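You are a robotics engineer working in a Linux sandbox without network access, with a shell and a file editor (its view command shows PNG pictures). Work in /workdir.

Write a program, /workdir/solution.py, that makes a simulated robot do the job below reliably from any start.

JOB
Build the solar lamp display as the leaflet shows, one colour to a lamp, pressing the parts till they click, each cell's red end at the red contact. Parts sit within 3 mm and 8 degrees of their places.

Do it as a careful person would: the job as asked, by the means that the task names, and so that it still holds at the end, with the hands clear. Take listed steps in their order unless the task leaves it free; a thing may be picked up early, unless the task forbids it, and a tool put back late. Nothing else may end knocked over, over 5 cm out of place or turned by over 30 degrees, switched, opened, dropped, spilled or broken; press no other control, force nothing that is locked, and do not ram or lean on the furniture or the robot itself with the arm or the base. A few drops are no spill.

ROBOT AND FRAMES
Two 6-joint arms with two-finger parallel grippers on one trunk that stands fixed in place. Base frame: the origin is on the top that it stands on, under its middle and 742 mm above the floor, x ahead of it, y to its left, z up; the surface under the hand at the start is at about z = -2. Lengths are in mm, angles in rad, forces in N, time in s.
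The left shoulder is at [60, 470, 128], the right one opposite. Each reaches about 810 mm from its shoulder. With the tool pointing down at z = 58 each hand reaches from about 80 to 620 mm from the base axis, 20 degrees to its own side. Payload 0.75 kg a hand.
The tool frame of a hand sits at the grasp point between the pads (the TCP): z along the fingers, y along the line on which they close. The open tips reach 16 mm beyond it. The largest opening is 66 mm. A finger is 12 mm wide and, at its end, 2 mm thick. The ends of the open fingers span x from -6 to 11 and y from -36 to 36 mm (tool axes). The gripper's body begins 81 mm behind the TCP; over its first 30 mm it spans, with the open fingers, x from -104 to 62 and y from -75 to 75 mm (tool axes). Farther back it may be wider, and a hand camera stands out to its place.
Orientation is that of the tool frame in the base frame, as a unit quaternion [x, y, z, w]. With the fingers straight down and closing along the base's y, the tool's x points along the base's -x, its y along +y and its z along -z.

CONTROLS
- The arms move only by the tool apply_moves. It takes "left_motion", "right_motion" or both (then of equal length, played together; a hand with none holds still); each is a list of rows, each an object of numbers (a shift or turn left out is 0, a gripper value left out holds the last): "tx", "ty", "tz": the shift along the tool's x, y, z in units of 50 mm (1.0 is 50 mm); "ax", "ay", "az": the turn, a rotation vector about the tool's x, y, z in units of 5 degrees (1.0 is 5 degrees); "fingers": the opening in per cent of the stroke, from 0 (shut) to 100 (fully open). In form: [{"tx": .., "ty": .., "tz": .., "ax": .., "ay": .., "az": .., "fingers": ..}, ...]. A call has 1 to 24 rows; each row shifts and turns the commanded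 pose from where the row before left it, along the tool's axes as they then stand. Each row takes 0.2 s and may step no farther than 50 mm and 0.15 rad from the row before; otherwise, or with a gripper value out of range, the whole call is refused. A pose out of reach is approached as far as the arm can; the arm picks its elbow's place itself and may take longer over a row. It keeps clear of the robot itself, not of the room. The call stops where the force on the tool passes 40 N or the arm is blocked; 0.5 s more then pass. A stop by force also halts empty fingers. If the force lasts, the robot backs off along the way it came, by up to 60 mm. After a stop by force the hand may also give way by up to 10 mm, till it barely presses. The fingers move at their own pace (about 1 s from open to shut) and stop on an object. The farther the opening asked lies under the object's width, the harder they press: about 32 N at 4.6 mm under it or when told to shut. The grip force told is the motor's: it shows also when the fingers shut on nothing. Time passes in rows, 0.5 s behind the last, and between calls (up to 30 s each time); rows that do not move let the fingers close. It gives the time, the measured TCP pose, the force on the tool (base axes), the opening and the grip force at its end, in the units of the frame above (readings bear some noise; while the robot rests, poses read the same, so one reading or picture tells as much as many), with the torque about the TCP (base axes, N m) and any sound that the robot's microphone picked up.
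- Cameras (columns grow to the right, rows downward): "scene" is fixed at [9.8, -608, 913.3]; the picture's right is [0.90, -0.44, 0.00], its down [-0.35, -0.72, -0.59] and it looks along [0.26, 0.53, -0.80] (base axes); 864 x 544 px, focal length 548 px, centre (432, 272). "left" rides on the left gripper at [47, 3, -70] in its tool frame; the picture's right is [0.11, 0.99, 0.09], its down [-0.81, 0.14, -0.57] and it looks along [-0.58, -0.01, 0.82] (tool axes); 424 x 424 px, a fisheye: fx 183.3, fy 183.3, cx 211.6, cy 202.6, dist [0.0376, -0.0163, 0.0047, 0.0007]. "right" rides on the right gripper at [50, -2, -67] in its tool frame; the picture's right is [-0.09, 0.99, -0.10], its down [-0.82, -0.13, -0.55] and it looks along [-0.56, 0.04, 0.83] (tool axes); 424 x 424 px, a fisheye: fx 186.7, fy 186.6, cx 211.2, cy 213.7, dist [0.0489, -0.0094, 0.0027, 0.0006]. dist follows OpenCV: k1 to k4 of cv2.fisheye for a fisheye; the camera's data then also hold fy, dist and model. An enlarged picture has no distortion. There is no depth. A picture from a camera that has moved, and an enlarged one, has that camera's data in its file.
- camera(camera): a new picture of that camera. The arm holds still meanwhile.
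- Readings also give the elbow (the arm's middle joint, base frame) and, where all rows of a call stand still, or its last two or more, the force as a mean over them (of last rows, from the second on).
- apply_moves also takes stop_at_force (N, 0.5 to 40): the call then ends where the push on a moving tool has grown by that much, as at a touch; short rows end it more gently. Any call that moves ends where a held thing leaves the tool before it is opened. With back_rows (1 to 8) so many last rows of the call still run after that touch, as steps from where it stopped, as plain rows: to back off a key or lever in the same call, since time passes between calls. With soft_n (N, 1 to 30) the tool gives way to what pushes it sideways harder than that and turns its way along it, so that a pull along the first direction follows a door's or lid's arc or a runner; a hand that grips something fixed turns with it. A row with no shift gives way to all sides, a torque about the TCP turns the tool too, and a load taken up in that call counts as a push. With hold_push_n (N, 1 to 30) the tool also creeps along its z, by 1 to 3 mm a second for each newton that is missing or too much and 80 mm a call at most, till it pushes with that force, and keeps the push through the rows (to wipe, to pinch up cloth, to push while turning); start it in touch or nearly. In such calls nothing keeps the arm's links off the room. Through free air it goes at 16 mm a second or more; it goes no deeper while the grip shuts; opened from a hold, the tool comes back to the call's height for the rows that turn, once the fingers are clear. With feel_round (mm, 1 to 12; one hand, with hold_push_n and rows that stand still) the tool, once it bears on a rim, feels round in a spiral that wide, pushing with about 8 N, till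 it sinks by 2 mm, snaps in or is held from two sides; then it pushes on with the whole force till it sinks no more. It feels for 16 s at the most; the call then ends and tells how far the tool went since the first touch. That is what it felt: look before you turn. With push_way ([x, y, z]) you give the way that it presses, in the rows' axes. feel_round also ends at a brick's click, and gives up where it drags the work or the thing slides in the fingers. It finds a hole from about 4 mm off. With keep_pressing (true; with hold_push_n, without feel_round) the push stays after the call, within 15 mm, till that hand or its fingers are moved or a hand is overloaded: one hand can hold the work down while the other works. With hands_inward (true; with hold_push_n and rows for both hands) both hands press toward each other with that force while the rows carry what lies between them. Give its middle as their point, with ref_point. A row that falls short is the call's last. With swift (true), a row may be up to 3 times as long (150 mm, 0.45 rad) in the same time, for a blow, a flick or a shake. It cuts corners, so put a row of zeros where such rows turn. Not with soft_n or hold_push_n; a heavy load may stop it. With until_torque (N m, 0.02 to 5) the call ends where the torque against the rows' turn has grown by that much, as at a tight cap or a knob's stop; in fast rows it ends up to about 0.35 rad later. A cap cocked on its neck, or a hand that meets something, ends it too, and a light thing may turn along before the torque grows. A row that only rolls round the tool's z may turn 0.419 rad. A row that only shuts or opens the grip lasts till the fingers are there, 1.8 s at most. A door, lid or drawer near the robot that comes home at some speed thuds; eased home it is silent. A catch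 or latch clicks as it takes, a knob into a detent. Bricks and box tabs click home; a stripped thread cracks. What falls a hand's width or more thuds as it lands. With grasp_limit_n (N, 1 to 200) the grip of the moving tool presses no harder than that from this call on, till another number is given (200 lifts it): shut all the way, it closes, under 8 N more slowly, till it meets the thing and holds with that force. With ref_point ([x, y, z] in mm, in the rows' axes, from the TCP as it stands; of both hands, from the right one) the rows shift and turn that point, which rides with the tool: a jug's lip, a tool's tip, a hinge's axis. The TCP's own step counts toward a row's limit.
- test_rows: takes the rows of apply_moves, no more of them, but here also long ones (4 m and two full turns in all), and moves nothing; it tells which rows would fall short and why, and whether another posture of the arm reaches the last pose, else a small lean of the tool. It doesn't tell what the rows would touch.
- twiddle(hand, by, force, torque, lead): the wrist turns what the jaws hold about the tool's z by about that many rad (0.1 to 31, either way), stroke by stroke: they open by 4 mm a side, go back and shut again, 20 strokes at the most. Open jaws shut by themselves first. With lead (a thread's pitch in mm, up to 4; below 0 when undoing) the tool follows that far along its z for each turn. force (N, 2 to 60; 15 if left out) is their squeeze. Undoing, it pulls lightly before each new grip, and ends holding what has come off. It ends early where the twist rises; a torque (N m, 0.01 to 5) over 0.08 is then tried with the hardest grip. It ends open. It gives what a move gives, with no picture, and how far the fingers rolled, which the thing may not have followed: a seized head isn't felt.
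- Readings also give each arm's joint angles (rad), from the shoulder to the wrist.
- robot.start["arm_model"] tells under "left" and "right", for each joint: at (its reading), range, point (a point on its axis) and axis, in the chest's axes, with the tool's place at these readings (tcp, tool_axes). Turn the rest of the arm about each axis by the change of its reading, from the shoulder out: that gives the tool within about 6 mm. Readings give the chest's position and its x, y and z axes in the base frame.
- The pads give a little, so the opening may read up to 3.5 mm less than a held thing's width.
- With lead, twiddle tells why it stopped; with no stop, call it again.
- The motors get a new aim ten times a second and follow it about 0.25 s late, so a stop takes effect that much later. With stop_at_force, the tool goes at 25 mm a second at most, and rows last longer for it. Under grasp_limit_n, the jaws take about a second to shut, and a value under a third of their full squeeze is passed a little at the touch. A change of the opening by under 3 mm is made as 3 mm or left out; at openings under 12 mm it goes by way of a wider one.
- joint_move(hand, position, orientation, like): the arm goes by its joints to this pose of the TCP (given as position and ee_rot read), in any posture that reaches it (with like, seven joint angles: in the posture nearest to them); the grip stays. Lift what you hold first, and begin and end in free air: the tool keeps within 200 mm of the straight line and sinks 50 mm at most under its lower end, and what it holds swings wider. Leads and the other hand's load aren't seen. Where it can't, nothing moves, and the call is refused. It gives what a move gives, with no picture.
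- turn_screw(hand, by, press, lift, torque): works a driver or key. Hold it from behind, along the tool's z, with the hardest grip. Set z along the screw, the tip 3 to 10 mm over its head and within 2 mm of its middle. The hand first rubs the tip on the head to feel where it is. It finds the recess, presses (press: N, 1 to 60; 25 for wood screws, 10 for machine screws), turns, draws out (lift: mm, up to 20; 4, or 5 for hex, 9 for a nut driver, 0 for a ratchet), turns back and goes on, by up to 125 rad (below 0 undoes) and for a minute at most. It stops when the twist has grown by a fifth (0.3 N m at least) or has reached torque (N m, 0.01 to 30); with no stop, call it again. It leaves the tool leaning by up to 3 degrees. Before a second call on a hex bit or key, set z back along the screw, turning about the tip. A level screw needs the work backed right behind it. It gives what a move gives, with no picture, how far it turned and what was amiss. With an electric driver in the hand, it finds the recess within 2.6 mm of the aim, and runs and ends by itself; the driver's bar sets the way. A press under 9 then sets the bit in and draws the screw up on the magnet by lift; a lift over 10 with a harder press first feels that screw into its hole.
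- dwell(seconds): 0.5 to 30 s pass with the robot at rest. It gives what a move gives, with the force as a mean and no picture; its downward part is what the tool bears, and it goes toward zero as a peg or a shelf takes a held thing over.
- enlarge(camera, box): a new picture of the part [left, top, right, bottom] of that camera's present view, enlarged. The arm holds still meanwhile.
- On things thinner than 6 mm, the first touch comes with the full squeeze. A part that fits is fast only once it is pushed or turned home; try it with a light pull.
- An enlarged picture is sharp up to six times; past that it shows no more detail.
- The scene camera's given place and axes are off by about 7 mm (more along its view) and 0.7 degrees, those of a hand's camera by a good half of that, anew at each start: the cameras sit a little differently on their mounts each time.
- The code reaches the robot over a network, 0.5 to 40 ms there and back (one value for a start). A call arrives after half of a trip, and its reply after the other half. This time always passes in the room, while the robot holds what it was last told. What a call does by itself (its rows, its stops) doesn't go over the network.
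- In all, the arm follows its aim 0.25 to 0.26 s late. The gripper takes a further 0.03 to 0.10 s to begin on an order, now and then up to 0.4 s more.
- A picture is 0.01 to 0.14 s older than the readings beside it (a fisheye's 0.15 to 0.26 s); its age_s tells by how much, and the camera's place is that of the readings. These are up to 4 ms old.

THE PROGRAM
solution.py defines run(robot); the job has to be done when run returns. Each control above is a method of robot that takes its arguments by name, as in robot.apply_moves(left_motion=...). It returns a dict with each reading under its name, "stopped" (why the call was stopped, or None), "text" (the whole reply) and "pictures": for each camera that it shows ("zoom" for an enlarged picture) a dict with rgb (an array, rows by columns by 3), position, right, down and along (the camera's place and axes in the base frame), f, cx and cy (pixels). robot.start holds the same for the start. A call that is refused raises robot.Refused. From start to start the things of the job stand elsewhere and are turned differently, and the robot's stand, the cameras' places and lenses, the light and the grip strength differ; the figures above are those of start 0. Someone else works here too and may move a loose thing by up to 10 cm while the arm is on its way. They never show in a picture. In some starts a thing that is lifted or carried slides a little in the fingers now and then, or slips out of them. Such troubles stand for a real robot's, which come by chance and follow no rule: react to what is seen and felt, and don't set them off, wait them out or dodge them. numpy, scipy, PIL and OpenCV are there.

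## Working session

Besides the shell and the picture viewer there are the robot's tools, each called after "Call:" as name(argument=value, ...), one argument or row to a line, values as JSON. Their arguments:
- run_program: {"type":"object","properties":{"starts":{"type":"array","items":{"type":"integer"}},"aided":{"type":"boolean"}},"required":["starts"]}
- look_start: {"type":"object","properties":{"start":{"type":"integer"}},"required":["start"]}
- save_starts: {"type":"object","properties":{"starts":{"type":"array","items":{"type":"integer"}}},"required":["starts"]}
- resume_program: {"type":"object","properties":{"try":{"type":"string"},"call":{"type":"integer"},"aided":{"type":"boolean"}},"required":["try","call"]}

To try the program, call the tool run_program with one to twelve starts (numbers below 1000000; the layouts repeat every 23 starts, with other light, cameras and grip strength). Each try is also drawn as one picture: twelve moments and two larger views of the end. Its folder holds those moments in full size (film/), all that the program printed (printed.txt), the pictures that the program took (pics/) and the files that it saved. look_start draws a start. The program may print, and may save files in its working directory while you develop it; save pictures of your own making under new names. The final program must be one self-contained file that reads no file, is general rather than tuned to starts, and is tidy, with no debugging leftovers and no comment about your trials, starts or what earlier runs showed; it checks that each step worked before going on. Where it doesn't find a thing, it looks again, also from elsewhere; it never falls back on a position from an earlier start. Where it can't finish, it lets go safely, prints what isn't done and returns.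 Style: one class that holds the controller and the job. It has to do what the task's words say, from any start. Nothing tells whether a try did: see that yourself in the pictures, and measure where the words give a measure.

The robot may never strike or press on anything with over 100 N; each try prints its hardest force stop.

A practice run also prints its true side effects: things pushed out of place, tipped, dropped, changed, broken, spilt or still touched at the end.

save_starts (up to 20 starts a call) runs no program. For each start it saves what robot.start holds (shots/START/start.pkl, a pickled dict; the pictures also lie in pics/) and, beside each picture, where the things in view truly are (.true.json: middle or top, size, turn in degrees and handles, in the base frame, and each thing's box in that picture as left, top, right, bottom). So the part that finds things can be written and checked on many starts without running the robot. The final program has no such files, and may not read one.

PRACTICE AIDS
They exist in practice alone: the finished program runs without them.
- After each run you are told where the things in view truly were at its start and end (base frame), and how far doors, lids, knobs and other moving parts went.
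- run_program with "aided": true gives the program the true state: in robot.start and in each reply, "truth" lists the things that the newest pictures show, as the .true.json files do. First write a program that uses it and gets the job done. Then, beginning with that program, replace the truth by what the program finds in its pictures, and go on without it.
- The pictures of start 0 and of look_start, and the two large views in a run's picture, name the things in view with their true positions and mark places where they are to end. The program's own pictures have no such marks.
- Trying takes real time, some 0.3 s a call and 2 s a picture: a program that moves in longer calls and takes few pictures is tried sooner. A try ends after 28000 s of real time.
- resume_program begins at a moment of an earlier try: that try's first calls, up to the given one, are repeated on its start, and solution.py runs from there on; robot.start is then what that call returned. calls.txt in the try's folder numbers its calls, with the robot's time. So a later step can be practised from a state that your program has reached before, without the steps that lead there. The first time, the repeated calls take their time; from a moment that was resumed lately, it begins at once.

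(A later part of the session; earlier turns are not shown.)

```bash
cd /workdir && ls && wc -l src/*.py && cat mk.sh tail.py
```

```text
__pycache__
a1.py
a2.py
a3.py
a4.py
a5.py
a6.py
c1.py
cal.pkl
dev.py
e1.py
e2.py
e3.py
e4.py
e5.py
ed.py
f1.py
fake.py
geo.py
i1.py
i2.py
lib0.py
mk.sh
mont.py
pics
rect.py
res.py
runs
shots
show.py
solution.py
src
st.py
start0
tail.py
v
x1.py
x2.py
x3.py
x4.py
   80 src/10_geometry.py
  144 src/20_shapes.py
  125 src/30_catalogue.py
  163 src/35_arm.py
  213 src/40_vision.py
   68 src/45_colours.py
   32 src/47_parts.py
  186 src/60_motion.py
   69 src/62_looking.py
  123 src/64_survey.py
  116 src/66_search.py
  401 src/70_handling.py
 1720 total
#!/bin/bash
# mk.sh [experiment.py]  -> development solution.py
cd /workdir; cat src/*.py $1 tail.py > solution.py; python -m py_compile solution.py


import pickle, time, traceback, os
np.set_printoptions(precision=1, suppress=True, linewidth=170, legacy='1.25')
_log = open('log.txt', 'w'); _keep = open('keep.pkl', 'wb'); _B = []
def LOG(*a):
    print('%6.1f #%d' % (_B[0].reading['t'], _B[0].calls) if _B else '', *a, file=_log, flush=True)
def _slim(v):
    if isinstance(v, Record) and hasattr(v, 'rgb'):
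        return Record(**{**vars(v), 'edges': None, 'colours': None, 'fingers': None})
    if isinstance(v, list): return [_slim(x) for x in v]
    return v
def KEEP(tag, **k):
    pickle.dump((tag, _B[0].calls, {n: _slim(v) for n, v in k.items()}), _keep); _keep.flush()
def STATE(b, note):
    LOG('STATE', note); KEEP('state', note=note, state={k: v for k, v in vars(b).items() if k not in ('robot', 'reading')})
def TRUE(b, part):
    name = {'cell': 'rechargeable cell', 'sign': 'price sign'}.get(part.kind, '%s lamp %s' % (part.colour, part.kind))
    T = getattr(b, 'truth', []); S = [t for t in T if 'stand' in t['name']]
    if S: b.true_stand = S[0]
    if not hasattr(b, 'true_stand'): return
    S = b.true_stand; W = shift([*S['centre'][:2], S['foot_top_z'][0]]) @ turn(S['yaw'] * DEG * Z); k = S['size'][0] / 360 / b.scale
    R = [(carry(inverse(W), t['centre']) - k * carry(part.seat, middle_of(part.shape)), round(wrap(t['yaw'] - S['yaw'], 360)), t['tilt']) for t in T if t['name'] == name]
    if R: LOG('  TRUE', part.name, *min(R, key=lambda r: length(r[0])))
_ask = LampBuilder.ask
def _counted(self, control, **k):
    self.calls += 1
    r = _ask(self, control, **k)
    extra = [l for l in r['text'].split('\n') if l.strip() and not l.startswith(('left_', 'right_', 'chest', 't:', 'truth', 'heard: snap', 'left joints', 'right joints'))]
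    if extra and control not in ('enlarge', 'camera'): LOG('   says:', ' | '.join(extra)[:300])
    if 'truth' in r and r['truth']:
        self.truth = r['truth']; seen = vars(self).setdefault('seen', {}); busy = [p for p in self.parts if not p.built][:1]
        for t in self.truth:
            if 'stand' in t['name']: self.true_stand = t
            n = t['name'].replace(' lamp ', ' ')
            if 'cell' in n: continue
            if n in seen and length(np.subtract(t['centre'], seen[n]['centre'])) > 1.9 and not (busy and busy[0].name == n and (busy[0].pose is None or busy[0].snapped)): LOG('   MOVED', n, seen[n]['centre'], t['centre'], t['tilt']); seen[n] = t
            if n not in seen or (busy and busy[0].name == n): seen[n] = t
    return r
LampBuilder.ask = _counted; LampBuilder.calls = 0
def run(robot):
    if 'RESUME' in globals():
        import base64, zlib
        b = LampBuilder.__new__(LampBuilder); vars(b).update(pickle.loads(zlib.decompress(base64.b64decode(RESUME)))); b.robot = robot; b.reading = robot.start; b.resumed = True
        old = b.parts; b.parts = []; b.list_parts()
        for o, p in zip(old, b.parts):
            for key in ('pose', 'built'): setattr(p, key, getattr(o, key))
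            for a in b.arms:
                if a.load is o: a.load = p
        b.stand.shape = moved(stand_shape(), np.eye(4), b.scale)
        if b.rack: b.rack.shape = moved(rack_shape(), np.eye(4), b.scale)
        b.leaflet.shape = moved(leaflet_shape(), np.eye(4), b.leaflet.size)
    else: b = LampBuilder(robot); b.resumed = False
    _B[:] = [b]; t0 = time.time(); c0 = time.process_time()
    try: exp(b) if 'exp' in globals() else b.work()
    except BaseException: LOG(traceback.format_exc()); raise
    finally: LOG('real', round(time.time() - t0), 'cpu', round(time.process_time() - c0))
```

```bash
cd /workdir && cat src/10_geometry.py src/20_shapes.py src/30_catalogue.py
```

```text
"""Builds the solar lamp display with two arms.

Every thing on the table has a small solid model. Its pose is found by laying the model's
edges on the edges of a picture. Lengths are in mm, angles in rad, poses are 4 x 4 matrices.
"""
import contextlib
import itertools
from types import SimpleNamespace as Record

import cv2
import numpy as np
from scipy import ndimage
from scipy.optimize import least_squares
from scipy.spatial import ConvexHull
from scipy.spatial.transform import Rotation

DEG = np.pi / 180
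X, Y, Z = np.eye(3)


# ---------------------------------------------------------------- poses

def turn(vector):
    pose = np.eye(4)
    pose[:3, :3] = cv2.Rodrigues(np.asarray(vector, float))[0]
    return pose


def shift(vector):
    pose = np.eye(4)
    pose[:3, 3] = vector
    return pose


def inverse(pose):
    result = np.eye(4)
    result[:3, :3] = pose[:3, :3].T
    result[:3, 3] = -pose[:3, :3].T @ pose[:3, 3]
    return result


def carry(pose, points):
    return np.asarray(points, float) @ pose[:3, :3].T + pose[:3, 3]


def turn_of(pose):
    return Rotation.from_matrix(pose[:3, :3]).as_rotvec()


def turn_about(point, vector):
    return shift(point) @ turn(vector) @ shift(-np.asarray(point))


def length(vectors):
    return np.linalg.norm(vectors, axis=-1)


def unit(vectors):
    return vectors / (length(vectors)[..., None] + 1e-12)


def swing(start, end):
    """The shortest turn from one direction to another, as a rotation vector."""
    axis = np.cross(start, end)
    return unit(axis) * np.arctan2(length(axis), np.dot(start, end))


def heading(vector):
    return np.arctan2(vector[1], vector[0])


def level(pose, height):
    """The pose set upright at this height."""
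    return shift([pose[0, 3], pose[1, 3], height]) @ turn(heading(pose[:, 0]) * Z)


def wrap(angle, period=2 * np.pi):
    return (angle + period / 2) % period - period / 2


# ---------------------------------------------------------------- solid models
# A shape is a list of convex solids and a list of edge samples. Each sample has a point, a
# tangent, the normals of the two faces that meet there, and a weight for the case that both
# faces are seen.

def shape_of(points, tangents, faces_a, faces_b, crease, corners=None, colour=None):
    vectors = np.stack(np.broadcast_arrays(points, tangents, faces_a, faces_b)[1:], 1)
    solids = []
    if corners is not None:
        planes = np.unique(ConvexHull(corners).equations.round(4), axis=0)
        solids.append(Record(corners=corners, planes=planes, colour=colour))
    return Record(points=points, vectors=vectors, crease=np.full(len(points), crease, float),
                  solids=solids)


def union(*shapes):
    return Record(points=np.concatenate([s.points for s in shapes]),
                  vectors=np.concatenate([s.vectors for s in shapes]),
                  crease=np.concatenate([s.crease for s in shapes]),
                  solids=[solid for s in shapes for solid in s.solids])


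def moved_solids(shape, pose, scale=1.0):
    solids = []
    for solid in shape.solids:
        normals = solid.planes[:, :3] @ pose[:3, :3].T
        offsets = solid.planes[:, 3] * scale - normals @ pose[:3, 3]
        solids.append(Record(corners=carry(pose, solid.corners * scale),
                             planes=np.c_[normals, offsets], colour=solid.colour))
    return solids


def moved(shape, pose, scale=1.0):
    return Record(points=carry(pose, shape.points * scale), vectors=shape.vectors @ pose[:3, :3].T,
                  crease=shape.crease, solids=moved_solids(shape, pose, scale))


def corners_of(shape):
    return np.concatenate([solid.corners for solid in shape.solids])


def middle_of(shape):
    return (shape.points.min(0) + shape.points.max(0)) / 2


def spokes(count, phase=0.0):
    angles = (np.arange(count) + phase) * 2 * np.pi / count
    return np.c_[np.cos(angles), np.sin(angles), np.zeros(count)]


def line(start, end, face_a=Z, face_b=None, crease=1.0):
    start, end = np.asarray(start, float), np.asarray(end, float)
    count = int(np.clip(length(end - start), 1, 150))
    points = start + np.outer((np.arange(count) + 0.5) / count, end - start)
    return shape_of(points, unit(end - start), face_a, face_a if face_b is None else face_b, crease)


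def ring(radius, centre, face=Z):
    """A circle drawn on a level face."""
    out = spokes(int(6 * radius))
    return shape_of(centre + radius * out, np.cross(Z, out), face, face, 1.0)


def rectangle(xs, ys, z):
    """A rectangle drawn on a level face."""
    loop = [(xs[0], ys[0], z), (xs[1], ys[0], z), (xs[1], ys[1], z), (xs[0], ys[1], z)]
    return union(*(line(loop[i - 1], loop[i]) for i in range(4)))


def solid_only(corners, colour):
    return shape_of(np.zeros((0, 3)), X, X, X, 0, np.asarray(corners, float), colour)


def block(xs, ys, zs, colour, crease=0.5, top=None):
    """A box. With other x and y spans for its top, it tapers."""
    bits = np.array(list(itertools.product((0, 1), repeat=3)))
    spans = ((xs, ys), top or (xs, ys))
    corners = np.array([(spans[k][0][i], spans[k][1][j], zs[k]) for i, j, k in bits], float)

    def normal(axis, side):
        a, b, c, d = corners[bits[:, axis] == side]
        across = unit(np.cross(d - a, c - b))
        return across * np.sign(across @ (a - corners.mean(0)))

    pieces = [solid_only(corners, colour)]
    for i, j in itertools.combinations(range(8), 2):
        faces = [normal(axis, bits[i, axis]) for axis in np.flatnonzero(bits[i] == bits[j])]
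        if len(faces) == 2:
            pieces.append(line(corners[i], corners[j], *faces, crease))
    return union(*pieces)


def turned(profile, colour, crease=0.4):
    """A convex solid of revolution about z, from (radius, height) pairs going up."""
    profile = np.array(profile, float)
    steps = unit(np.diff(profile, axis=0))
    faces = np.vstack([(0, -1), np.c_[steps[:, 1], -steps[:, 0]], (0, 1)])

    def swept(pair, out):
        return pair[0] * out + pair[1] * Z

    pieces = [solid_only(np.concatenate([swept(p, spokes(20)) for p in profile]), colour)]
    for pair, below, above in zip(profile, faces, faces[1:]):
        out = spokes(max(int(6 * pair[0]), 6))
        pieces.append(shape_of(swept(pair, out), np.cross(Z, out), swept(below, out),
                               swept(above, out), crease * (below @ above < 0.8)))
    out, before, after = spokes(72), spokes(72, -0.5), spokes(72, 0.5)
    for low, high, step, face in zip(profile, profile[1:], steps, faces[1:]):
        count = max(int(length(high - low)), 1)
        for share in (np.arange(count) + 0.5) / count:
            pieces.append(shape_of(swept(low + share * (high - low), out), swept(step, out),
                                   swept(face, before), swept(face, after), 0))
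    return union(*pieces)


def behind(solid, points, eye, margin):
    """Which points the solid, grown by the margin, hides from the eye."""
    centre = solid.corners.mean(0)
    sight = unit(points - eye)
    near = length(np.cross(sight, centre - eye)) < length(solid.corners - centre).max() + 2 * margin
    hidden = np.zeros(len(points), bool)
    if near.any():
        outside = points[near] @ solid.planes[:, :3].T + solid.planes[:, 3] - margin
        closing = (points[near] - eye) @ solid.planes[:, :3].T
        crossing = outside / np.where(np.abs(closing) < 1e-9, 1e-9, closing)
        enter = np.where(closing > -1e-9, crossing, 0).max(1).clip(0)
        leave = np.where(closing > -1e-9, 1, crossing).min(1)
        hidden[near] = enter < leave
    return hidden


def visible_edges(shape, eye, screens=()):
    """Points, tangents and weights of the edges that the eye sees."""
    facing = np.einsum('nij,nj->ni', shape.vectors[:, 1:], eye - shape.points) > 0
    weights = np.where(facing[:, 0] != facing[:, 1], 1.0, facing[:, 0] * shape.crease)
    keep = weights > 0
    points, tangents, weights = shape.points[keep], shape.vectors[keep, 0], weights[keep]
    for solids, margin in ((shape.solids, -0.15), (screens, 1.0)):
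        for solid in solids:
            weights[behind(solid, points, eye, margin)] *= 0.4 * (solid.colour == 'glass')
    keep = weights > 0.1
    return points[keep], tangents[keep], weights[keep]


# ---------------------------------------------------------------- the things of the job
# Sizes are nominal; their common scale is measured on the stand. A part's z axis points up in
# the built lamp, but a cell's points to its red end.

COLOURS = ('orange', 'white', 'black')
STEPS = ('spike', 'tube', 'lens', 'head', 'cell', 'lid')
STAND_TOP = 58
HOLES = (-125, -35, 55)
SLOT = 135
RACK_TOP = 8
SPINS = {'head': range(0, 180, 20), 'lid': range(0, 90, 18), 'sign': range(0, 180, 20)}
HUES = (('orange',), ('black', 'dark'), ('white', 'glass'), ('green', 'red'), ('yellow',))
TUBE_LENGTHS = {'orange': 64, 'white': 82, 'black': 100}
GLASSES = {'orange': [(14, 20), (25, 52), (25, 58)],
           'white': [(14, 20), (23, 25.6), (28, 40), (26.5, 50), (25, 58)],
           'black': [(22, 20), (25, 23.7), (25, 58)]}


def part_shape(kind, colour):
    if kind == 'spike':
        return union(turned([(1.5, 0), (7.45, 20), (7.45, 50)], colour), turned([(11, 50), (11, 56)], colour),
                     turned([(8, 56), (8, 77), (5.9, 80)], colour))
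    if kind == 'tube':
        top = TUBE_LENGTHS[colour]
        return union(turned([(11, 0), (11, top - 14)], colour), ring(9.5, 0 * Z, -Z),
                     turned([(8.95, top - 14), (8.95, top - 2.2), (7.3, top)], colour))
    if kind == 'lens':
        return union(turned([(14.1, 0), (14.1, 20)], 'dark' if colour == 'black' else colour),
                     turned(GLASSES[colour], 'glass', 1), ring(22, 58 * Z))
    if kind == 'head':
        return union(turned([(20, 0), (22, 2), (22, 5.7)], colour), turned([(28, 5.7), (28, 11.6)], colour),
                     turned([(24.6, 11.6), (24.6, 14.7), (22.8, 16)], colour),
                     block((14.7, 17.9), (-5, 5), (16, 28), 'red'), block((-17.9, -14.7), (-5, 5), (16, 28), None),
                     block((-4, 4), (7.4, 10.1), (16, 20), colour), block((-4, 4), (-10.1, -7.4), (16, 20), colour))
    if kind == 'cell':
        return union(turned([(6.2, 0), (7, 0.8), (7, 19.1)], 'green', 1),
                     turned([(7, 19.1), (7, 26.2), (6.2, 27)], 'red'), turned([(3, 27), (3, 28)], None))
    if kind == 'lid':
        return union(turned([(28.5, 0), (28.5, 21), (26.5, 23)], colour), rectangle((-17, 17), (-17, 17), 23.3),
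                     solid_only(list(itertools.product((-17, 17), (-17, 17), (23, 23.3))), None))
    return union(block((-7.8, 7.8), (-2, 2), (0, 52), 'yellow'), block((-30, 30), (-2, 2), (52, 90), 'yellow'))


def hold_at(height, width, reach, lean, cost=0.0, leans=range(-145, 146, 10), across=0 * Z, final=True):
    """A way to hold a part.

    The pads close on its axis at this height, and their tips go past that point by the reach. Leans are the
    angles in degrees between tool and axis; lean is the best. Only a final hold can seat the part.
    """
    return Record(height=height, width=width, reach=reach, lean=lean, cost=cost, leans=leans,
                  across=turn(across), final=final)


def fitting_of(kind, colour):
    """How a part is handled.

    level: its height over the stand's foot when it is home; depth: how far it goes in; folds: how many of its
    turned positions are alike; tilts: how many degrees it may be from upright when loose, and how likely
    that is; rests: the tilts at which it may be put down.
    """
    tube = TUBE_LENGTHS.get(colour, 0)
    head = STAND_TOP + tube + 44.3
    if kind == 'spike':
        return dict(level=STAND_TOP - 50, depth=50, folds=24, tilts={83: 1, 95: 1, 0: 0.7}, rests=(83,),
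                    holds=[hold_at(68, 16, 6, -55), hold_at(38, 15, 4, -75, 3, final=False)])
    if kind == 'tube':
        return dict(level=STAND_TOP + 6, depth=24, folds=24, tilts={90: 1, 0: 1, 180: 0.7}, rests=(90,),
                    holds=[hold_at(36, 22, 6, -50), hold_at(tube - 22, 22, 6, -50, 0.7), hold_at(18, 22, 5, -50, 1.5)])
    if kind == 'lens':
        height, width, lying = {'orange': (53, 50, 78), 'white': (41, 56, 71), 'black': (48, 50, 90)}[colour]
        return dict(level=STAND_TOP + tube - 8, depth=14, folds=24, tilts={0: 1, 180: 0.7, lying: 0.9},
                    rests=(0, lying), holds=[hold_at(height, width, 6, -25)])
    if kind == 'head':
        return dict(level=head, depth=6, folds=1, tilts={0: 1, 180: 0.6}, rests=(0, 180),
                    holds=[hold_at(9, 56, 3.5, -25)])
    if kind == 'cell':
        leans = [*range(-140, -39, 10), *range(40, 141, 10)]
        return dict(level=head + 23, depth=13, folds=24, tilts={90: 1, 0: 0.7, 180: 0.7}, rests=(90,),
                    holds=[*(hold_at(14 + off, 14, 3.5, 90, abs(off) / 3, leans) for off in (0, -6, 6)),
                           hold_at(14, 28, 3.5, 0, 3, (0,), 90 * DEG * X, False)])
    if kind == 'lid':
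        return dict(level=head + 11.6, depth=15, folds=2, tilts={0: 1, 180: 0.6, 90: 0.6}, rests=(0, 180),
                    holds=[hold_at(12, 57, 6, -25)])
    return dict(level=STAND_TOP - 30, depth=30, folds=2, tilts={0: 1, 90: 0.9}, rests=(90,),
                holds=[hold_at(72, 4, 6, -35, leans=range(-85, 86, 10)),
                       hold_at(39, 15.6, 1, -70, 6, (-75, -65, 65, 75), 90 * DEG * Z)])


def resting(part, tilt, angle, place):
    """The pose of a part that lies at this tilt and heading, with its middle over the place."""
    pose = turn(angle * Z) @ turn(tilt * DEG * Y) @ turn(90 * DEG * Z * (part.kind == 'sign'))
    below = np.r_[carry(pose, middle_of(part.shape))[:2], carry(pose, corners_of(part.shape))[:, 2].min()]
    return shift(place - below) @ pose


def stand_shape():
    return union(block((-180, 180), (-55, 55), (0, 56.4), 'wood'),
                 block((-178.3, 178.3), (-53.8, 53.8), (56.4, STAND_TOP), 'green'),
                 *(ring(8, x * X + STAND_TOP * Z) for x in HOLES),
                 rectangle((SLOT - 8.6, SLOT + 8.6), (-2.7, 2.7), STAND_TOP))


def rack_shape():
    rows = (-39, 21, 81)
    return union(block((-89.5, 89.5), (-112, 112), (0, RACK_TOP), 'wood'),
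                 block((-29.2, 10.5), (-68.8, 110.7), (RACK_TOP, 61.6), 'wood'),
                 block((-4.4, 55.2), (-110.8, -84.7), (RACK_TOP, 35.4), 'wood'),
                 *(ring(8.4, np.array([-9.3, y, 61.6])) for y in rows),
                 *(moved(turned([(6.8, RACK_TOP), (6.8, 22.6)], 'wood'), shift([59.3, y, 0])) for y in rows))


SHEET = turn(-90 * DEG * Z) @ turn(57.5 * DEG * X)
PLAN_MIDDLE, PLAN_SCALE = np.array([103, 45, 0]), 0.5217


def leaflet_shape():
    """The leaning sheet with the frames of its panels and of its plan of the display."""
    plan = moved(rectangle((-180, 180), (-55, 55), 0), shift(PLAN_MIDDLE), PLAN_SCALE)
    sheet = union(block((-215.7, 215.7), (0, 307.7), (-1, 0), 'white'), plan,
                  rectangle((-206.5, 206.5), (6.3, 275.5), 0),
                  *(line((-206, y, 0), (206, y, 0)) for y in (95.5, 185.6)),
                  *(line((x, 95 if x else 6, 0), (x, 275, 0)) for x in (-103.6, 0, 103.6)))
    return union(moved(sheet, SHEET), solid_only(list(itertools.product((5, 200), (-216, 216), (-1, 0))), 'white'))
```

```bash
cd /workdir && cat src/35_arm.py src/40_vision.py src/45_colours.py src/47_parts.py
```

```text
# ---------------------------------------------------------------- the arm and its hand

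SHOULDER = np.array([60, 470, 128.0])
UPPER_ARM, FOREARM, HAND = np.array([59.55, 0, 300]), 300, 199.75
JOINTS = ((0 * Z, Z), (0 * Z, Y), (UPPER_ARM, Y), (FOREARM * Z, Z), (0 * Z, Y), (HAND * Z, Z))
LOWEST, HIGHEST = np.array([[-2.6, -1.5, 0.4, -2.95, 0.3, -2.97], [2.6, 1.15, 3.0, 2.95, 2.12, 2.97]])
STIFFNESS = np.array([250, 275, 220, 45, 90, 20]) * 1e3
FRICTION = np.array([6, 4.6, 4.4, 2.8, 2.5, 5.5]) * 1e-3
WIDEST = 66
LIFT = 50
DETOUR = 5
SPIN_STEPS = np.array([turn(step * 15 * DEG * Z) for step in range(24)])
TIP = np.array([3.7, 0, 16.2])
# Cross sections of a finger: height along the tool, span in x, span in y beyond half the gap.
FINGER = ((16.2, (-1.4, 8.8), (0, 0.9)), (-32.6, (-19.1, 18.4), (4.9, 22.9)),
          (-45.6, (-23.8, 29), (6.25, 28)), (-60, (-29, 36), (4, 28)))


def robot_solids():
    """The fixed parts of the robot that stand on the table."""
    base = union(block((-210, 105), (-107, 107), (-8, 2), None), turned([(70, 0), (70, 90), (45, 200)], None))
    return union(turned([(60, 0), (60, 45), (40, 110)], None),
                 moved(turned([(25, 0), (25, 400)], None), turn(-16 * DEG * Y)),
                 *(moved(base, shift(SHOULDER * (1, side, 0))) for side in (1, -1))).solids


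def link_frames(shoulder, postures):
    """The poses of the six links; the last is the tool's."""
    frame, frames = shift(shoulder), []
    for (offset, axis), angles in zip(JOINTS, np.moveaxis(postures, -1, 0)):
        cross = np.zeros((4, 4))
        cross[:3, :3] = np.cross(np.eye(3), axis)
        frame = frame @ (shift(offset) + np.multiply.outer(np.sin(angles), cross)
                         + np.multiply.outer(1 - np.cos(angles), cross @ cross))
        frames.append(frame)
    return frames


def postures_for(shoulder, poses):
    """The joint angles that put the tool at the poses; a pose out of reach gives a straight arm."""
    x, y, z = np.moveaxis(poses[..., :3, 3] - HAND * poses[..., :3, 2] - shoulder, -1, 0)
    span, upper, crank = np.sqrt(x * x + y * y + z * z), length(UPPER_ARM), heading(UPPER_ARM[[2, 0]])

    def corner(a, b, opposite):
        return np.arccos(np.clip((a * a + b * b - opposite * opposite) / (2 * a * b), -1, 1))

    postures = np.zeros(span.shape + (6,))
    postures[..., 0] = np.arctan2(y, x)
    postures[..., 1] = np.arccos(z / span) - corner(upper, span, FOREARM) - crank
    postures[..., 2] = np.pi - corner(upper, FOREARM, span) + crank
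    wrist = link_frames(shoulder, postures)[2][..., :3, :3].swapaxes(-1, -2) @ poses[..., :3, :3]
    postures[..., 3] = np.arctan2(wrist[..., 1, 2], wrist[..., 0, 2])
    postures[..., 4] = np.arccos(wrist[..., 2, 2].clip(-1, 1))
    postures[..., 5] = np.arctan2(wrist[..., 2, 1], -wrist[..., 2, 0])
    return postures


def strain(postures):
    """A cost that grows near the joints' limits and is infinite beyond them."""
    slack = np.minimum(postures - LOWEST, HIGHEST - postures) / (0.3, 0.3, 0.6, 0.5, 0.4, 0.2)
    return np.where(slack.min(-1) < 0, np.inf, (np.maximum(1 - slack, 0) ** 2).sum(-1))


def bending(frames, place, force):
    """How far a force at this place turns the soft joints."""
    torques = [(np.cross(place - frame[..., :3, 3], force) * (frame[..., :3, :3] @ axis)).sum(-1)
               for frame, (_, axis) in zip(frames, JOINTS)]
    return np.stack(torques, -1) / STIFFNESS


def lead(postures, ways):
    """How far the command has to lie ahead of joints that turn these ways, for weight and friction."""
    frames = link_frames(0 * Z, postures)
    elbow, wrist, hand = frames[2][..., :3, 3], frames[3][..., :3, 3], (frames[5] @ (-10, 0, -95, 1))[..., :3]
    sag = (bending(frames, elbow, -10 * Z) * (np.arange(6) < 2) + bending(frames, wrist, -3.3 * Z)
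           + bending(frames, hand, -4.7 * Z))
    return (FRICTION + 0.4 * np.abs(sag)) * ways - sag


def finger_sections(gap, heights):
    """The four corners of both fingers at each height, in the tool frame."""
    known = np.array([[(x, y + gap / 2, z) for x in xs for y in ys] for z, xs, ys in FINGER[::-1]])
    corners = np.apply_along_axis(lambda values: np.interp(heights, known[:, 0, 2], values), 0, known)
    return np.array([corners, corners * (1, -1, 1)])


def finger_outline(gap):
    """The edges of the fingers that their own camera sees against the background."""
    return union(*(line(start, end, X) for tip, middle, base in finger_sections(gap, [s[0] for s in FINGER[:3]])
                   for start, end in ((tip[0], tip[2]), (tip[3], middle[3]), (tip[0], base[0]))))


def hand_balls(gap):
    """Balls that cover the hand: centre in the tool frame, radius and the clearance wished for."""
    corners = finger_sections(gap, [16, 9, 0, -12, -28, -45, -60]).reshape(-1, 3)
    fingers = np.c_[corners, np.zeros(len(corners)), np.interp(corners[:, 2], (-45, 16), (18, 4))]
    rail = [(0, y, -93, 27, 18) for y in (-56, -28, 0, 28, 56)]
    camera = [(53, 0, -79, 16, 16), (40, 0, -105, 20, 16)]
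    bracket = [(x, 0, -123, 27, 18) for x in (-40, -66, -92)]
    wrist = [(0, 0, z, 36, 20) for z in (-125, -160, -200)]
    return np.vstack([fingers, rail, camera, bracket, wrist])


def hull_of(corners, pose=np.eye(4), rounded=False):
    """An obstacle: the box, or the cylinder along z, that holds the corners of a thing at this pose."""
    low, high = np.min(corners, 0), np.max(corners, 0)
    return Record(frame=inverse(pose @ shift((low + high) / 2)), half=(high - low) / 2, rounded=rounded)


def distance_to(hull, points):
    local = np.abs(carry(hull.frame, points))
    if hull.rounded:
        local[..., 0], local[..., 1] = np.hypot(local[..., 0], local[..., 1]), 0
    beyond = local - hull.half
    return length(np.maximum(beyond, 0)) + np.minimum(beyond.max(-1), 0)


def room_for(shoulder, postures, balls, hulls):
    """For each posture the least clearance of arm and hand, as a share of that wished for."""
    frames = link_frames(shoulder, postures)
    elbow, wrist = frames[2][:, None, :3, 3], frames[3][:, None, :3, 3]
    hand = balls[:, :3] @ frames[5][:, :3, :3].swapaxes(1, 2) + frames[5][:, None, :3, 3]
    centres = np.hstack([hand, elbow + np.linspace(0.2, 0.85, 4)[:, None] * (wrist - elbow)])
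    radii, wishes = np.vstack([balls[:, 3:], [(35, 30)] * 4]).T
    room = np.full(centres.shape[:2], 5.0)
    outer = np.flatnonzero(radii < 30)
    for start, end in ((shoulder, elbow), (elbow, elbow + 0.75 * (wrist - elbow))):
        offsets, link = centres[:, outer] - start, end - start
        share = (offsets * link).sum(-1) / length(link) ** 2
        apart = length(share.clip(0, 1)[..., None] * link - offsets) - 28 - radii[outer]
        room[:, outer] = np.minimum(room[:, outer], apart / 10)
    middles = centres.mean(0)
    reach = length(centres - middles).max(0) + radii + 3 * wishes
    for hull in hulls:
        near = distance_to(hull, middles) < reach
        room[:, near] = np.minimum(room[:, near], (distance_to(hull, centres[:, near]) - radii[near]) / wishes[near])
    return room.min(1)


def paced(shoulder, corners, stride, keep=False):
    """Postures on from the first corner, with the hand moving a stride at most between them."""
    fine = np.linspace(corners[:-1], corners[1:], 9)
    poses = link_frames(shoulder, fine)[5]
    change = np.diff(poses, axis=0)
    turning = np.maximum(length(length(change[..., :3, :3])) / np.sqrt(2), np.abs(fine[1] - fine[0]).max(-1))
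    efforts = 8 * np.maximum(length(change[..., :3, 3]), 320 * turning).max(0) / stride + 1e-6
    marks = np.r_[0, np.cumsum(np.ceil(efforts) if keep else efforts)]
    stops = np.linspace(0, marks[-1], int(np.ceil(marks[-1])) + 1)[1:]
    return np.array([np.interp(stops, marks, joint) for joint in corners.T]).T


def raised(posture, rise, span):
    """The posture with the wrist higher up, and drawn in to within a span of the shoulder."""
    if not rise:
        return posture
    wrist = link_frames(0 * Z, posture)[3][:3, 3]
    height = min(wrist[2] + rise, span - 100)
    out = np.clip(length(wrist[:2]), 230, np.sqrt(span ** 2 - height ** 2))
    shoulder, elbow = postures_for(0 * Z, shift([out, 0, height + HAND]))[1:3]
    pitch = posture[4] + (posture[1] + posture[2] - shoulder - elbow) * np.cos(posture[3])
    return np.array([posture[0], shoulder, elbow, posture[3], np.clip(pitch, 0.5, 1.6), posture[5]])


# ---------------------------------------------------------------- pictures

DIRECTIONS = 12


def view_of(picture):
    axes = np.array([picture['right'], picture['down'], picture['along']], float).T
    pose = shift(picture['position'])
    pose[:3, :3] = Rotation.from_matrix(axes).as_matrix()
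    fisheye = picture.get('model') == 'fisheye'
    rgb = np.asarray(picture['rgb'])
    return Record(rgb=rgb, pose=pose, focal=np.array([picture['f'], picture.get('fy', picture['f'])]),
                  centre=np.array([picture['cx'], picture['cy']]) - 0.5,
                  bend=np.r_[picture['dist'][::-1], 1] if fisheye else None,
                  usable=np.ones(rgb.shape[:2], bool), edges=None, colours=None)


def project(view, points):
    local = (np.asarray(points, float) - view.pose[:3, 3]) @ view.pose[:3, :3]
    if view.bend is None:
        return local[..., :2] / np.maximum(local[..., 2:], 1) * view.focal + view.centre
    radius = np.hypot(local[..., 0], local[..., 1]) + 1e-9
    angle = np.minimum(np.arctan2(radius, local[..., 2]), 1.6)
    stretch = angle * np.polyval(view.bend, angle ** 2) / radius
    return local[..., :2] * stretch[..., None] * view.focal + view.centre


def sight_lines(view, pixels):
    flat = (np.asarray(pixels, float) - view.centre) / view.focal
    depth = np.ones(flat.shape[:-1])
    if view.bend is not None:
        angle = radius = length(flat) + 1e-9
        for _ in range(8):
            angle = radius / np.polyval(view.bend, angle ** 2)
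        depth = radius / np.tan(angle)
    return unit(np.concatenate([flat, depth[..., None]], -1)) @ view.pose[:3, :3].T


def on_level(view, pixels, height):
    """The points at the given height that the pixels show."""
    sight, eye = sight_lines(view, pixels), view.pose[:3, 3]
    return eye + sight * ((height - eye[2]) / np.minimum(sight[..., 2:], -1e-3))


def box_for(camera, points):
    """The box of a fisheye's picture whose enlargement just shows the points."""
    local = carry(inverse(camera.pose), points)
    flat = (local[:, :2] / np.maximum(local[:, 2:], 1)).clip(-1.6, 1.6)
    middle, half = (flat.min(0) + flat.max(0)) / 2, np.ptp(flat, axis=0).max() / 2
    wanted = np.arctan(np.clip(middle + max(half, 0.12) * np.array([[-1], [1]]), -1.7, 1.7))
    box = camera.centre + 0.85 * wanted * camera.focal
    for _ in range(10):
        sight = sight_lines(camera, list(itertools.product(*np.linspace(*box, 7).T))) @ camera.pose[:3, :3]
        angles = np.arctan2(sight[:, :2], sight[:, 2:])
        box += 0.5 * (wanted - [angles.min(0), angles.max(0)]) * camera.focal
    return (box + 0.5).clip(0, camera.usable.shape[::-1]).ravel().tolist()


def lookup(image, pixels):
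    """The image's values at the pixels, zero outside it."""
    columns, rows = np.moveaxis(np.rint(pixels).astype(int), -1, 0)
    inside = (columns >= 0) & (columns < image.shape[1]) & (rows >= 0) & (rows < image.shape[0])
    return image[rows * inside, columns * inside] * inside


def paint(image, pixels, value):
    """Fills the convex hull of the pixels."""
    hull = cv2.convexHull(np.rint(np.clip(pixels, -4000, 4000) * 8).astype(np.int32))
    cv2.fillConvexPoly(image, hull, value, shift=3)


def grown(mask, reach):
    size = 2 * int(reach) + 1
    return cv2.dilate(mask.astype(np.uint8), cv2.getStructuringElement(cv2.MORPH_ELLIPSE, (size, size))) > 0


def edges_of(view):
    """The picture's edge points, and for each pixel and direction the nearest of them."""
    if view.edges is not None:
        return view.edges
    image = cv2.GaussianBlur(view.rgb.astype(np.float32), (0, 0), 1.0 if view.bend is None else 0.7)
    dx, dy = (cv2.Scharr(image, -1, *order, scale=1 / 32) for order in ((1, 0), (0, 1)))
    xx, yy, xy = (dx * dx).mean(2), (dy * dy).mean(2), (dx * dy).mean(2)
    strength = np.sqrt((xx + yy + np.hypot(xx - yy, 2 * xy)) / 2)
    floor = max(2.5 * np.median(strength[view.usable]), 0.9) if view.usable.any() else np.inf
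    rows, columns = np.nonzero((strength > floor) & view.usable)
    sine, cosine = (cv2.GaussianBlur(part, (0, 0), 1.0)[rows, columns] for part in (2 * xy, xx - yy))
    angle = np.arctan2(sine, cosine) / 2
    normal = np.c_[np.cos(angle), np.sin(angle)]
    here = strength[rows, columns]
    ahead, back = (ndimage.map_coordinates(strength, [rows + s * normal[:, 1], columns + s * normal[:, 0]],
                                           order=1, mode='nearest') for s in (1, -1))
    ridge = (here > ahead) & (here >= back)
    chains = np.zeros(strength.shape, np.uint8)
    chains[rows[ridge], columns[ridge]] = 1
    chain = cv2.connectedComponents(chains)[1][rows, columns]
    ridge &= np.bincount(chain, minlength=1)[chain] >= 6
    offset = (ahead - back) / (2 * np.maximum(2 * here - ahead - back, 1e-6))
    places = np.c_[columns, rows] + offset[:, None] * normal
    nearest = np.empty((DIRECTIONS,) + strength.shape, np.int32)
    for way in range(DIRECTIONS):
        chosen = np.flatnonzero(ridge & (np.abs(wrap(angle - way * np.pi / DIRECTIONS, np.pi)) < 21 * DEG))
        blank = np.ones(strength.shape, np.uint8)
        blank[rows[chosen], columns[chosen]] = 0
        labels = cv2.distanceTransformWithLabels(blank, cv2.DIST_L2, 5, labelType=cv2.DIST_LABEL_PIXEL)[1]
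        nearest[way] = np.r_[-1, chosen][labels.clip(0, len(chosen))]
    clearness = here / (here + floor)
    view.edges = Record(places=np.vstack([places, (-1e4, -1e4)]), clearness=np.r_[clearness, 0],
                        nearest=nearest)
    return view.edges


def leeway(turns, shifts, axes=np.eye(4)):
    """How far a pose may be off: typical turns about and shifts along the given axes."""
    return np.kron(np.eye(2), axes[:3, :3]) * np.r_[np.broadcast_to(turns, 3), np.broadcast_to(shifts, 3)]


def edge_samples(shape, pose, view, screens, most):
    """The shape's visible edges at this pose, evenly spread over the picture."""
    placed = moved(shape, pose)
    points, tangents, weights = visible_edges(placed, view.pose[:3, 3], screens)
    pixels = project(view, points)
    order = np.flatnonzero(lookup(view.usable, pixels))
    order = order[np.argsort(-weights[order], kind='stable')]
    order = order[np.sort(np.unique(pixels[order] // 2 @ (1, 1e4), return_index=True)[1])]
    order = order[np.linspace(0, len(order) - 1, min(most, len(order))).astype(int)]
    return points[order], tangents[order], weights[order]


def match_edges(view, samples, pivot, twists):
    """For each twist of the samples about the pivot: where they lie and the nearest edges."""
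    points, tangents, weights = samples
    turns = Rotation.from_rotvec(twists[:, :3]).as_matrix().transpose(0, 2, 1)
    arms = (points - pivot) @ turns
    places = arms + (pivot + twists[:, 3:])[:, None]
    pixels = project(view, places)
    along = unit(project(view, places + 0.1 * tangents @ turns) - pixels)
    normals = along[..., ::-1] * (1, -1)
    ways = np.rint(np.arctan2(normals[..., 1], normals[..., 0]) * DIRECTIONS / np.pi).astype(int) % DIRECTIONS
    edges = edges_of(view)
    cells = np.rint(pixels).astype(int).clip(0, np.array(view.usable.shape[::-1]) - 1)
    found = edges.nearest[ways, cells[..., 1], cells[..., 0]]
    gaps = edges.places[found] - pixels
    across = (gaps * normals).sum(-1)
    aside = np.maximum(np.abs((gaps * along).sum(-1)) - 1, 0)
    return Record(arms=arms, places=places, pixels=pixels, normals=normals, across=across,
                  distance=np.hypot(across, aside), weights=weights * edges.clearness[found])


def fit(shape, views, pose, spread, screens=(), guesses=600):
    """Lays the shape's edges on those of the views, near the pose and within its leeway.

    Gives the pose, the share of the edges that was found (score), the number of samples in
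    view, and the information matrix of a twist about the pivot.
    """
    pivot = carry(pose, middle_of(shape))

    def pose_at(step):
        twist = spread @ step
        return shift(twist[3:]) @ turn_about(pivot, twist[:3]) @ pose

    def sampled(step, most):
        back = pose @ inverse(pose_at(step))
        sets = [edge_samples(shape, pose_at(step), view, screens, most) for view in views]
        return [(view, (carry(back, p), t @ back[:3, :3].T, w))
                for view, (p, t, w) in zip(views, sets) if len(p) > 3]

    def scores(sets, steps, reach):
        matches = [match_edges(view, samples, pivot, steps @ spread.T) for view, samples in sets]
        found = sum((m.weights * np.exp(-0.5 * (m.distance / reach) ** 2)).sum(1) for m in matches)
        return found / sum(samples[2].sum() for _, samples in sets)

    def best(sets, steps, reach, count):
        merit = scores(sets, steps, reach) - 0.004 * (steps ** 2).sum(1)
        return steps[np.argsort(-merit)[:count]]

    def improved(sets, steps, reach):
        information, pull = 0, 0
        for view, samples in sets:
            m = match_edges(view, samples, pivot, steps @ spread.T)
            slope = np.stack([((project(view, m.places + 0.1 * axis) - m.pixels) * m.normals).sum(-1) * 10
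                              for axis in np.eye(3)], -1)
            rows = np.concatenate([np.cross(m.arms, slope), slope], -1)
            trust = m.weights / (1 + (m.distance / reach) ** 2) ** 2 / reach ** 2 * min(1, 60 / len(samples[0]))
            weighted = (rows * trust[..., None]).transpose(0, 2, 1)
            information = information + weighted @ rows
            pull = pull + weighted @ m.across[..., None]
        change = np.linalg.solve(spread.T @ information @ spread + np.eye(6), spread.T @ pull - steps[..., None])
        return steps + change[..., 0], information

    failed = Record(pose=pose, score=0.0, count=0, pivot=pivot, information=np.zeros((6, 6)), surprise=0.0)
    sets = sampled(np.zeros(6), 140)
    if not sets:
        return failed
    steps = np.random.default_rng(0).normal(size=(guesses, 6)) * np.linspace(0, 1.6, guesses)[:, None] ** 0.5
    scatter = max(np.median(length(match_edges(view, samples, pivot, steps[-30:] @ spread.T).pixels.std(0)))
                  for view, samples in sets)
    reach = max(scatter / 5, 2.0)
    steps = best(sets, steps, reach, max(guesses // 25, 4))
    for reach in np.geomspace(1.5 * reach, 1.5, 7):
        steps = improved(sets, steps, reach)[0]
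    steps = best(sets, steps, 1.5, 1)
    for reaches in ((3, 2, 1.5), (1.5, 1, 1)):
        sets = sampled(steps[0], 500)
        if not sets:
            return failed
        for reach in reaches:
            steps, information = improved(sets, steps, reach)
    return Record(pose=pose_at(steps[0]), score=scores(sets, steps, 1.2)[0], surprise=length(steps[0]),
                  count=sum(len(samples[0]) for _, samples in sets),
                  pivot=pivot + (spread @ steps[0])[3:], information=information[0])


# ---------------------------------------------------------------- colours

def shades_of(view):
    """How red, how blue and how light the pixels are, as logarithms. The grey fingers are the yardstick."""
    image = np.log(cv2.GaussianBlur(view.rgb.astype(np.float32), (0, 0), 0.9) + 6) - view.grey
    red, green, blue = np.moveaxis(image, -1, 0)
    return red - green, blue - green, (red + green + blue) / 3


def colours_of(view):
    """For each colour of the job, the pixels that may have it."""
    if view.colours is not None:
        return view.colours
    warm, cool, light = shades_of(view)
    bluish = (cool - warm > 0.11) & (cool > -0.12) & (warm < -0.04) & (light > 0.4)
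    tint, level = (np.median(x[bluish]) for x in (cool - warm, light)) if bluish.mean() > 0.1 else (0.25, 1.0)
    light, tint = light - level, (cool - warm) / tint
    plain = (cool > -0.18) & (warm < 0.15) & (cool - warm > -0.22)
    grey = plain & (tint < 0.5)
    view.colours = {
        'orange': (warm > 0.38) & (cool < -0.3 * warm),
        'red': (warm > 0.4) & (cool >= -0.4 * warm),
        'green': (warm < -0.15) & (cool < -0.17),
        'yellow': (warm > -0.12) & (cool < -0.35 - 2 * np.maximum(warm, 0)),
        'wood': (warm > 0.06) & (warm < 0.38) & (cool < -0.2),
        'white': grey & (light > -0.35),
        'black': grey & (light < -0.15) | plain & (light < -0.7),
        'dark': plain & (light < -0.7),
        'glass': plain & (light > 0.1) & (tint < 0.75),
        'table': bluish & ~grey}
    return view.colours


def patches(mask, least=1):
    """The pixels of the mask's connected patches, the largest first."""
    labels = cv2.connectedComponents(cv2.morphologyEx(mask.astype(np.uint8), cv2.MORPH_OPEN, np.ones((3, 3))))[1]
    sizes = np.bincount(labels.ravel())
    return [np.argwhere(labels == label)[:, ::-1] for label in np.argsort(-sizes) if label and sizes[label] >= least]


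def lie_of(places):
    """The middle of places on a level, and the heading and length of their long side."""
    middle, sides, angle = cv2.minAreaRect(places[:, :2].astype(np.float32))
    return np.r_[middle, places[0, 2]], (angle + 90 * (sides[1] > sides[0])) * DEG, max(sides)


def table_top(view):
    """The pixels well within the table's outline."""
    outline = np.zeros(view.usable.shape, np.uint8)
    pieces = patches(colours_of(view)['table'] & view.usable, 800)
    if pieces:
        paint(outline, np.vstack(pieces), 1)
    return ~grown(outline == 0, 5)


def covered(view, solids):
    """The pixels that show these solids."""
    image = np.zeros(view.usable.shape, np.uint8)
    for solid in solids:
        points = solid.corners
        if len(points) <= 8:
            points = np.linspace(points[:, None], points[None], 12).reshape(-1, 3)
        ahead = unit(points - view.pose[:3, 3]) @ view.pose[:3, 2] > 0.15
        if ahead.any():
            paint(image, project(view, points[ahead]), 1)
    return image > 0




# ---------------------------------------------------------------- parts in pictures

def likeness(view, shape, pose):
    """How well the shape's picture has the colours that it should have. Hidden or clear spots count half."""
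    solids = sorted(moved_solids(shape, pose), key=lambda solid: length(solid.corners.mean(0) - view.pose[:3, 3]))
    free, hits = np.ones(view.usable.shape, bool), {}
    for solid in solids:
        pixels = covered(view, [solid]) & free
        free &= ~pixels
        if solid.colour:
            shown = np.where(view.usable[pixels], colours_of(view)[solid.colour][pixels], 0.5)
            shown = shown.clip(0.5 * (solid.colour == 'glass'))
            hits[solid.colour] = np.r_[hits.get(solid.colour, np.full(100, 0.5)), shown]
    return np.prod([shown.mean() for shown in hits.values()]) ** (1 / len(hits))


def right_way_round(kind, view, pose, scale):
    """Turns a head by its red contact, and a lid by the stripes on its panel, which run along its y axis."""
    warm, _, light = shades_of(view)
    if kind == 'head':
        contact = np.array(list(itertools.product([16], (-3, 0, 3), (20, 23, 26)))) * scale
        options = [pose, pose @ turn(np.pi * Z)]
        return max(options, key=lambda each: lookup(warm, project(view, carry(each, contact))).mean())
    if kind == 'lid':
        grid = np.stack(np.broadcast_arrays(*np.ogrid[-14:14:80j, -14:14:80j], 23.3), -1) * scale
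        options = [pose, pose @ turn(np.pi / 2 * Z)]
        pixels = [project(view, carry(each, grid)) for each in options]
        steps = [np.diff(lookup(light, p), axis=0) * lookup(view.usable, p)[1:] for p in pixels]
        return options[np.argmax([np.abs(step.mean(1)).sum() for step in steps])]
    return pose
```

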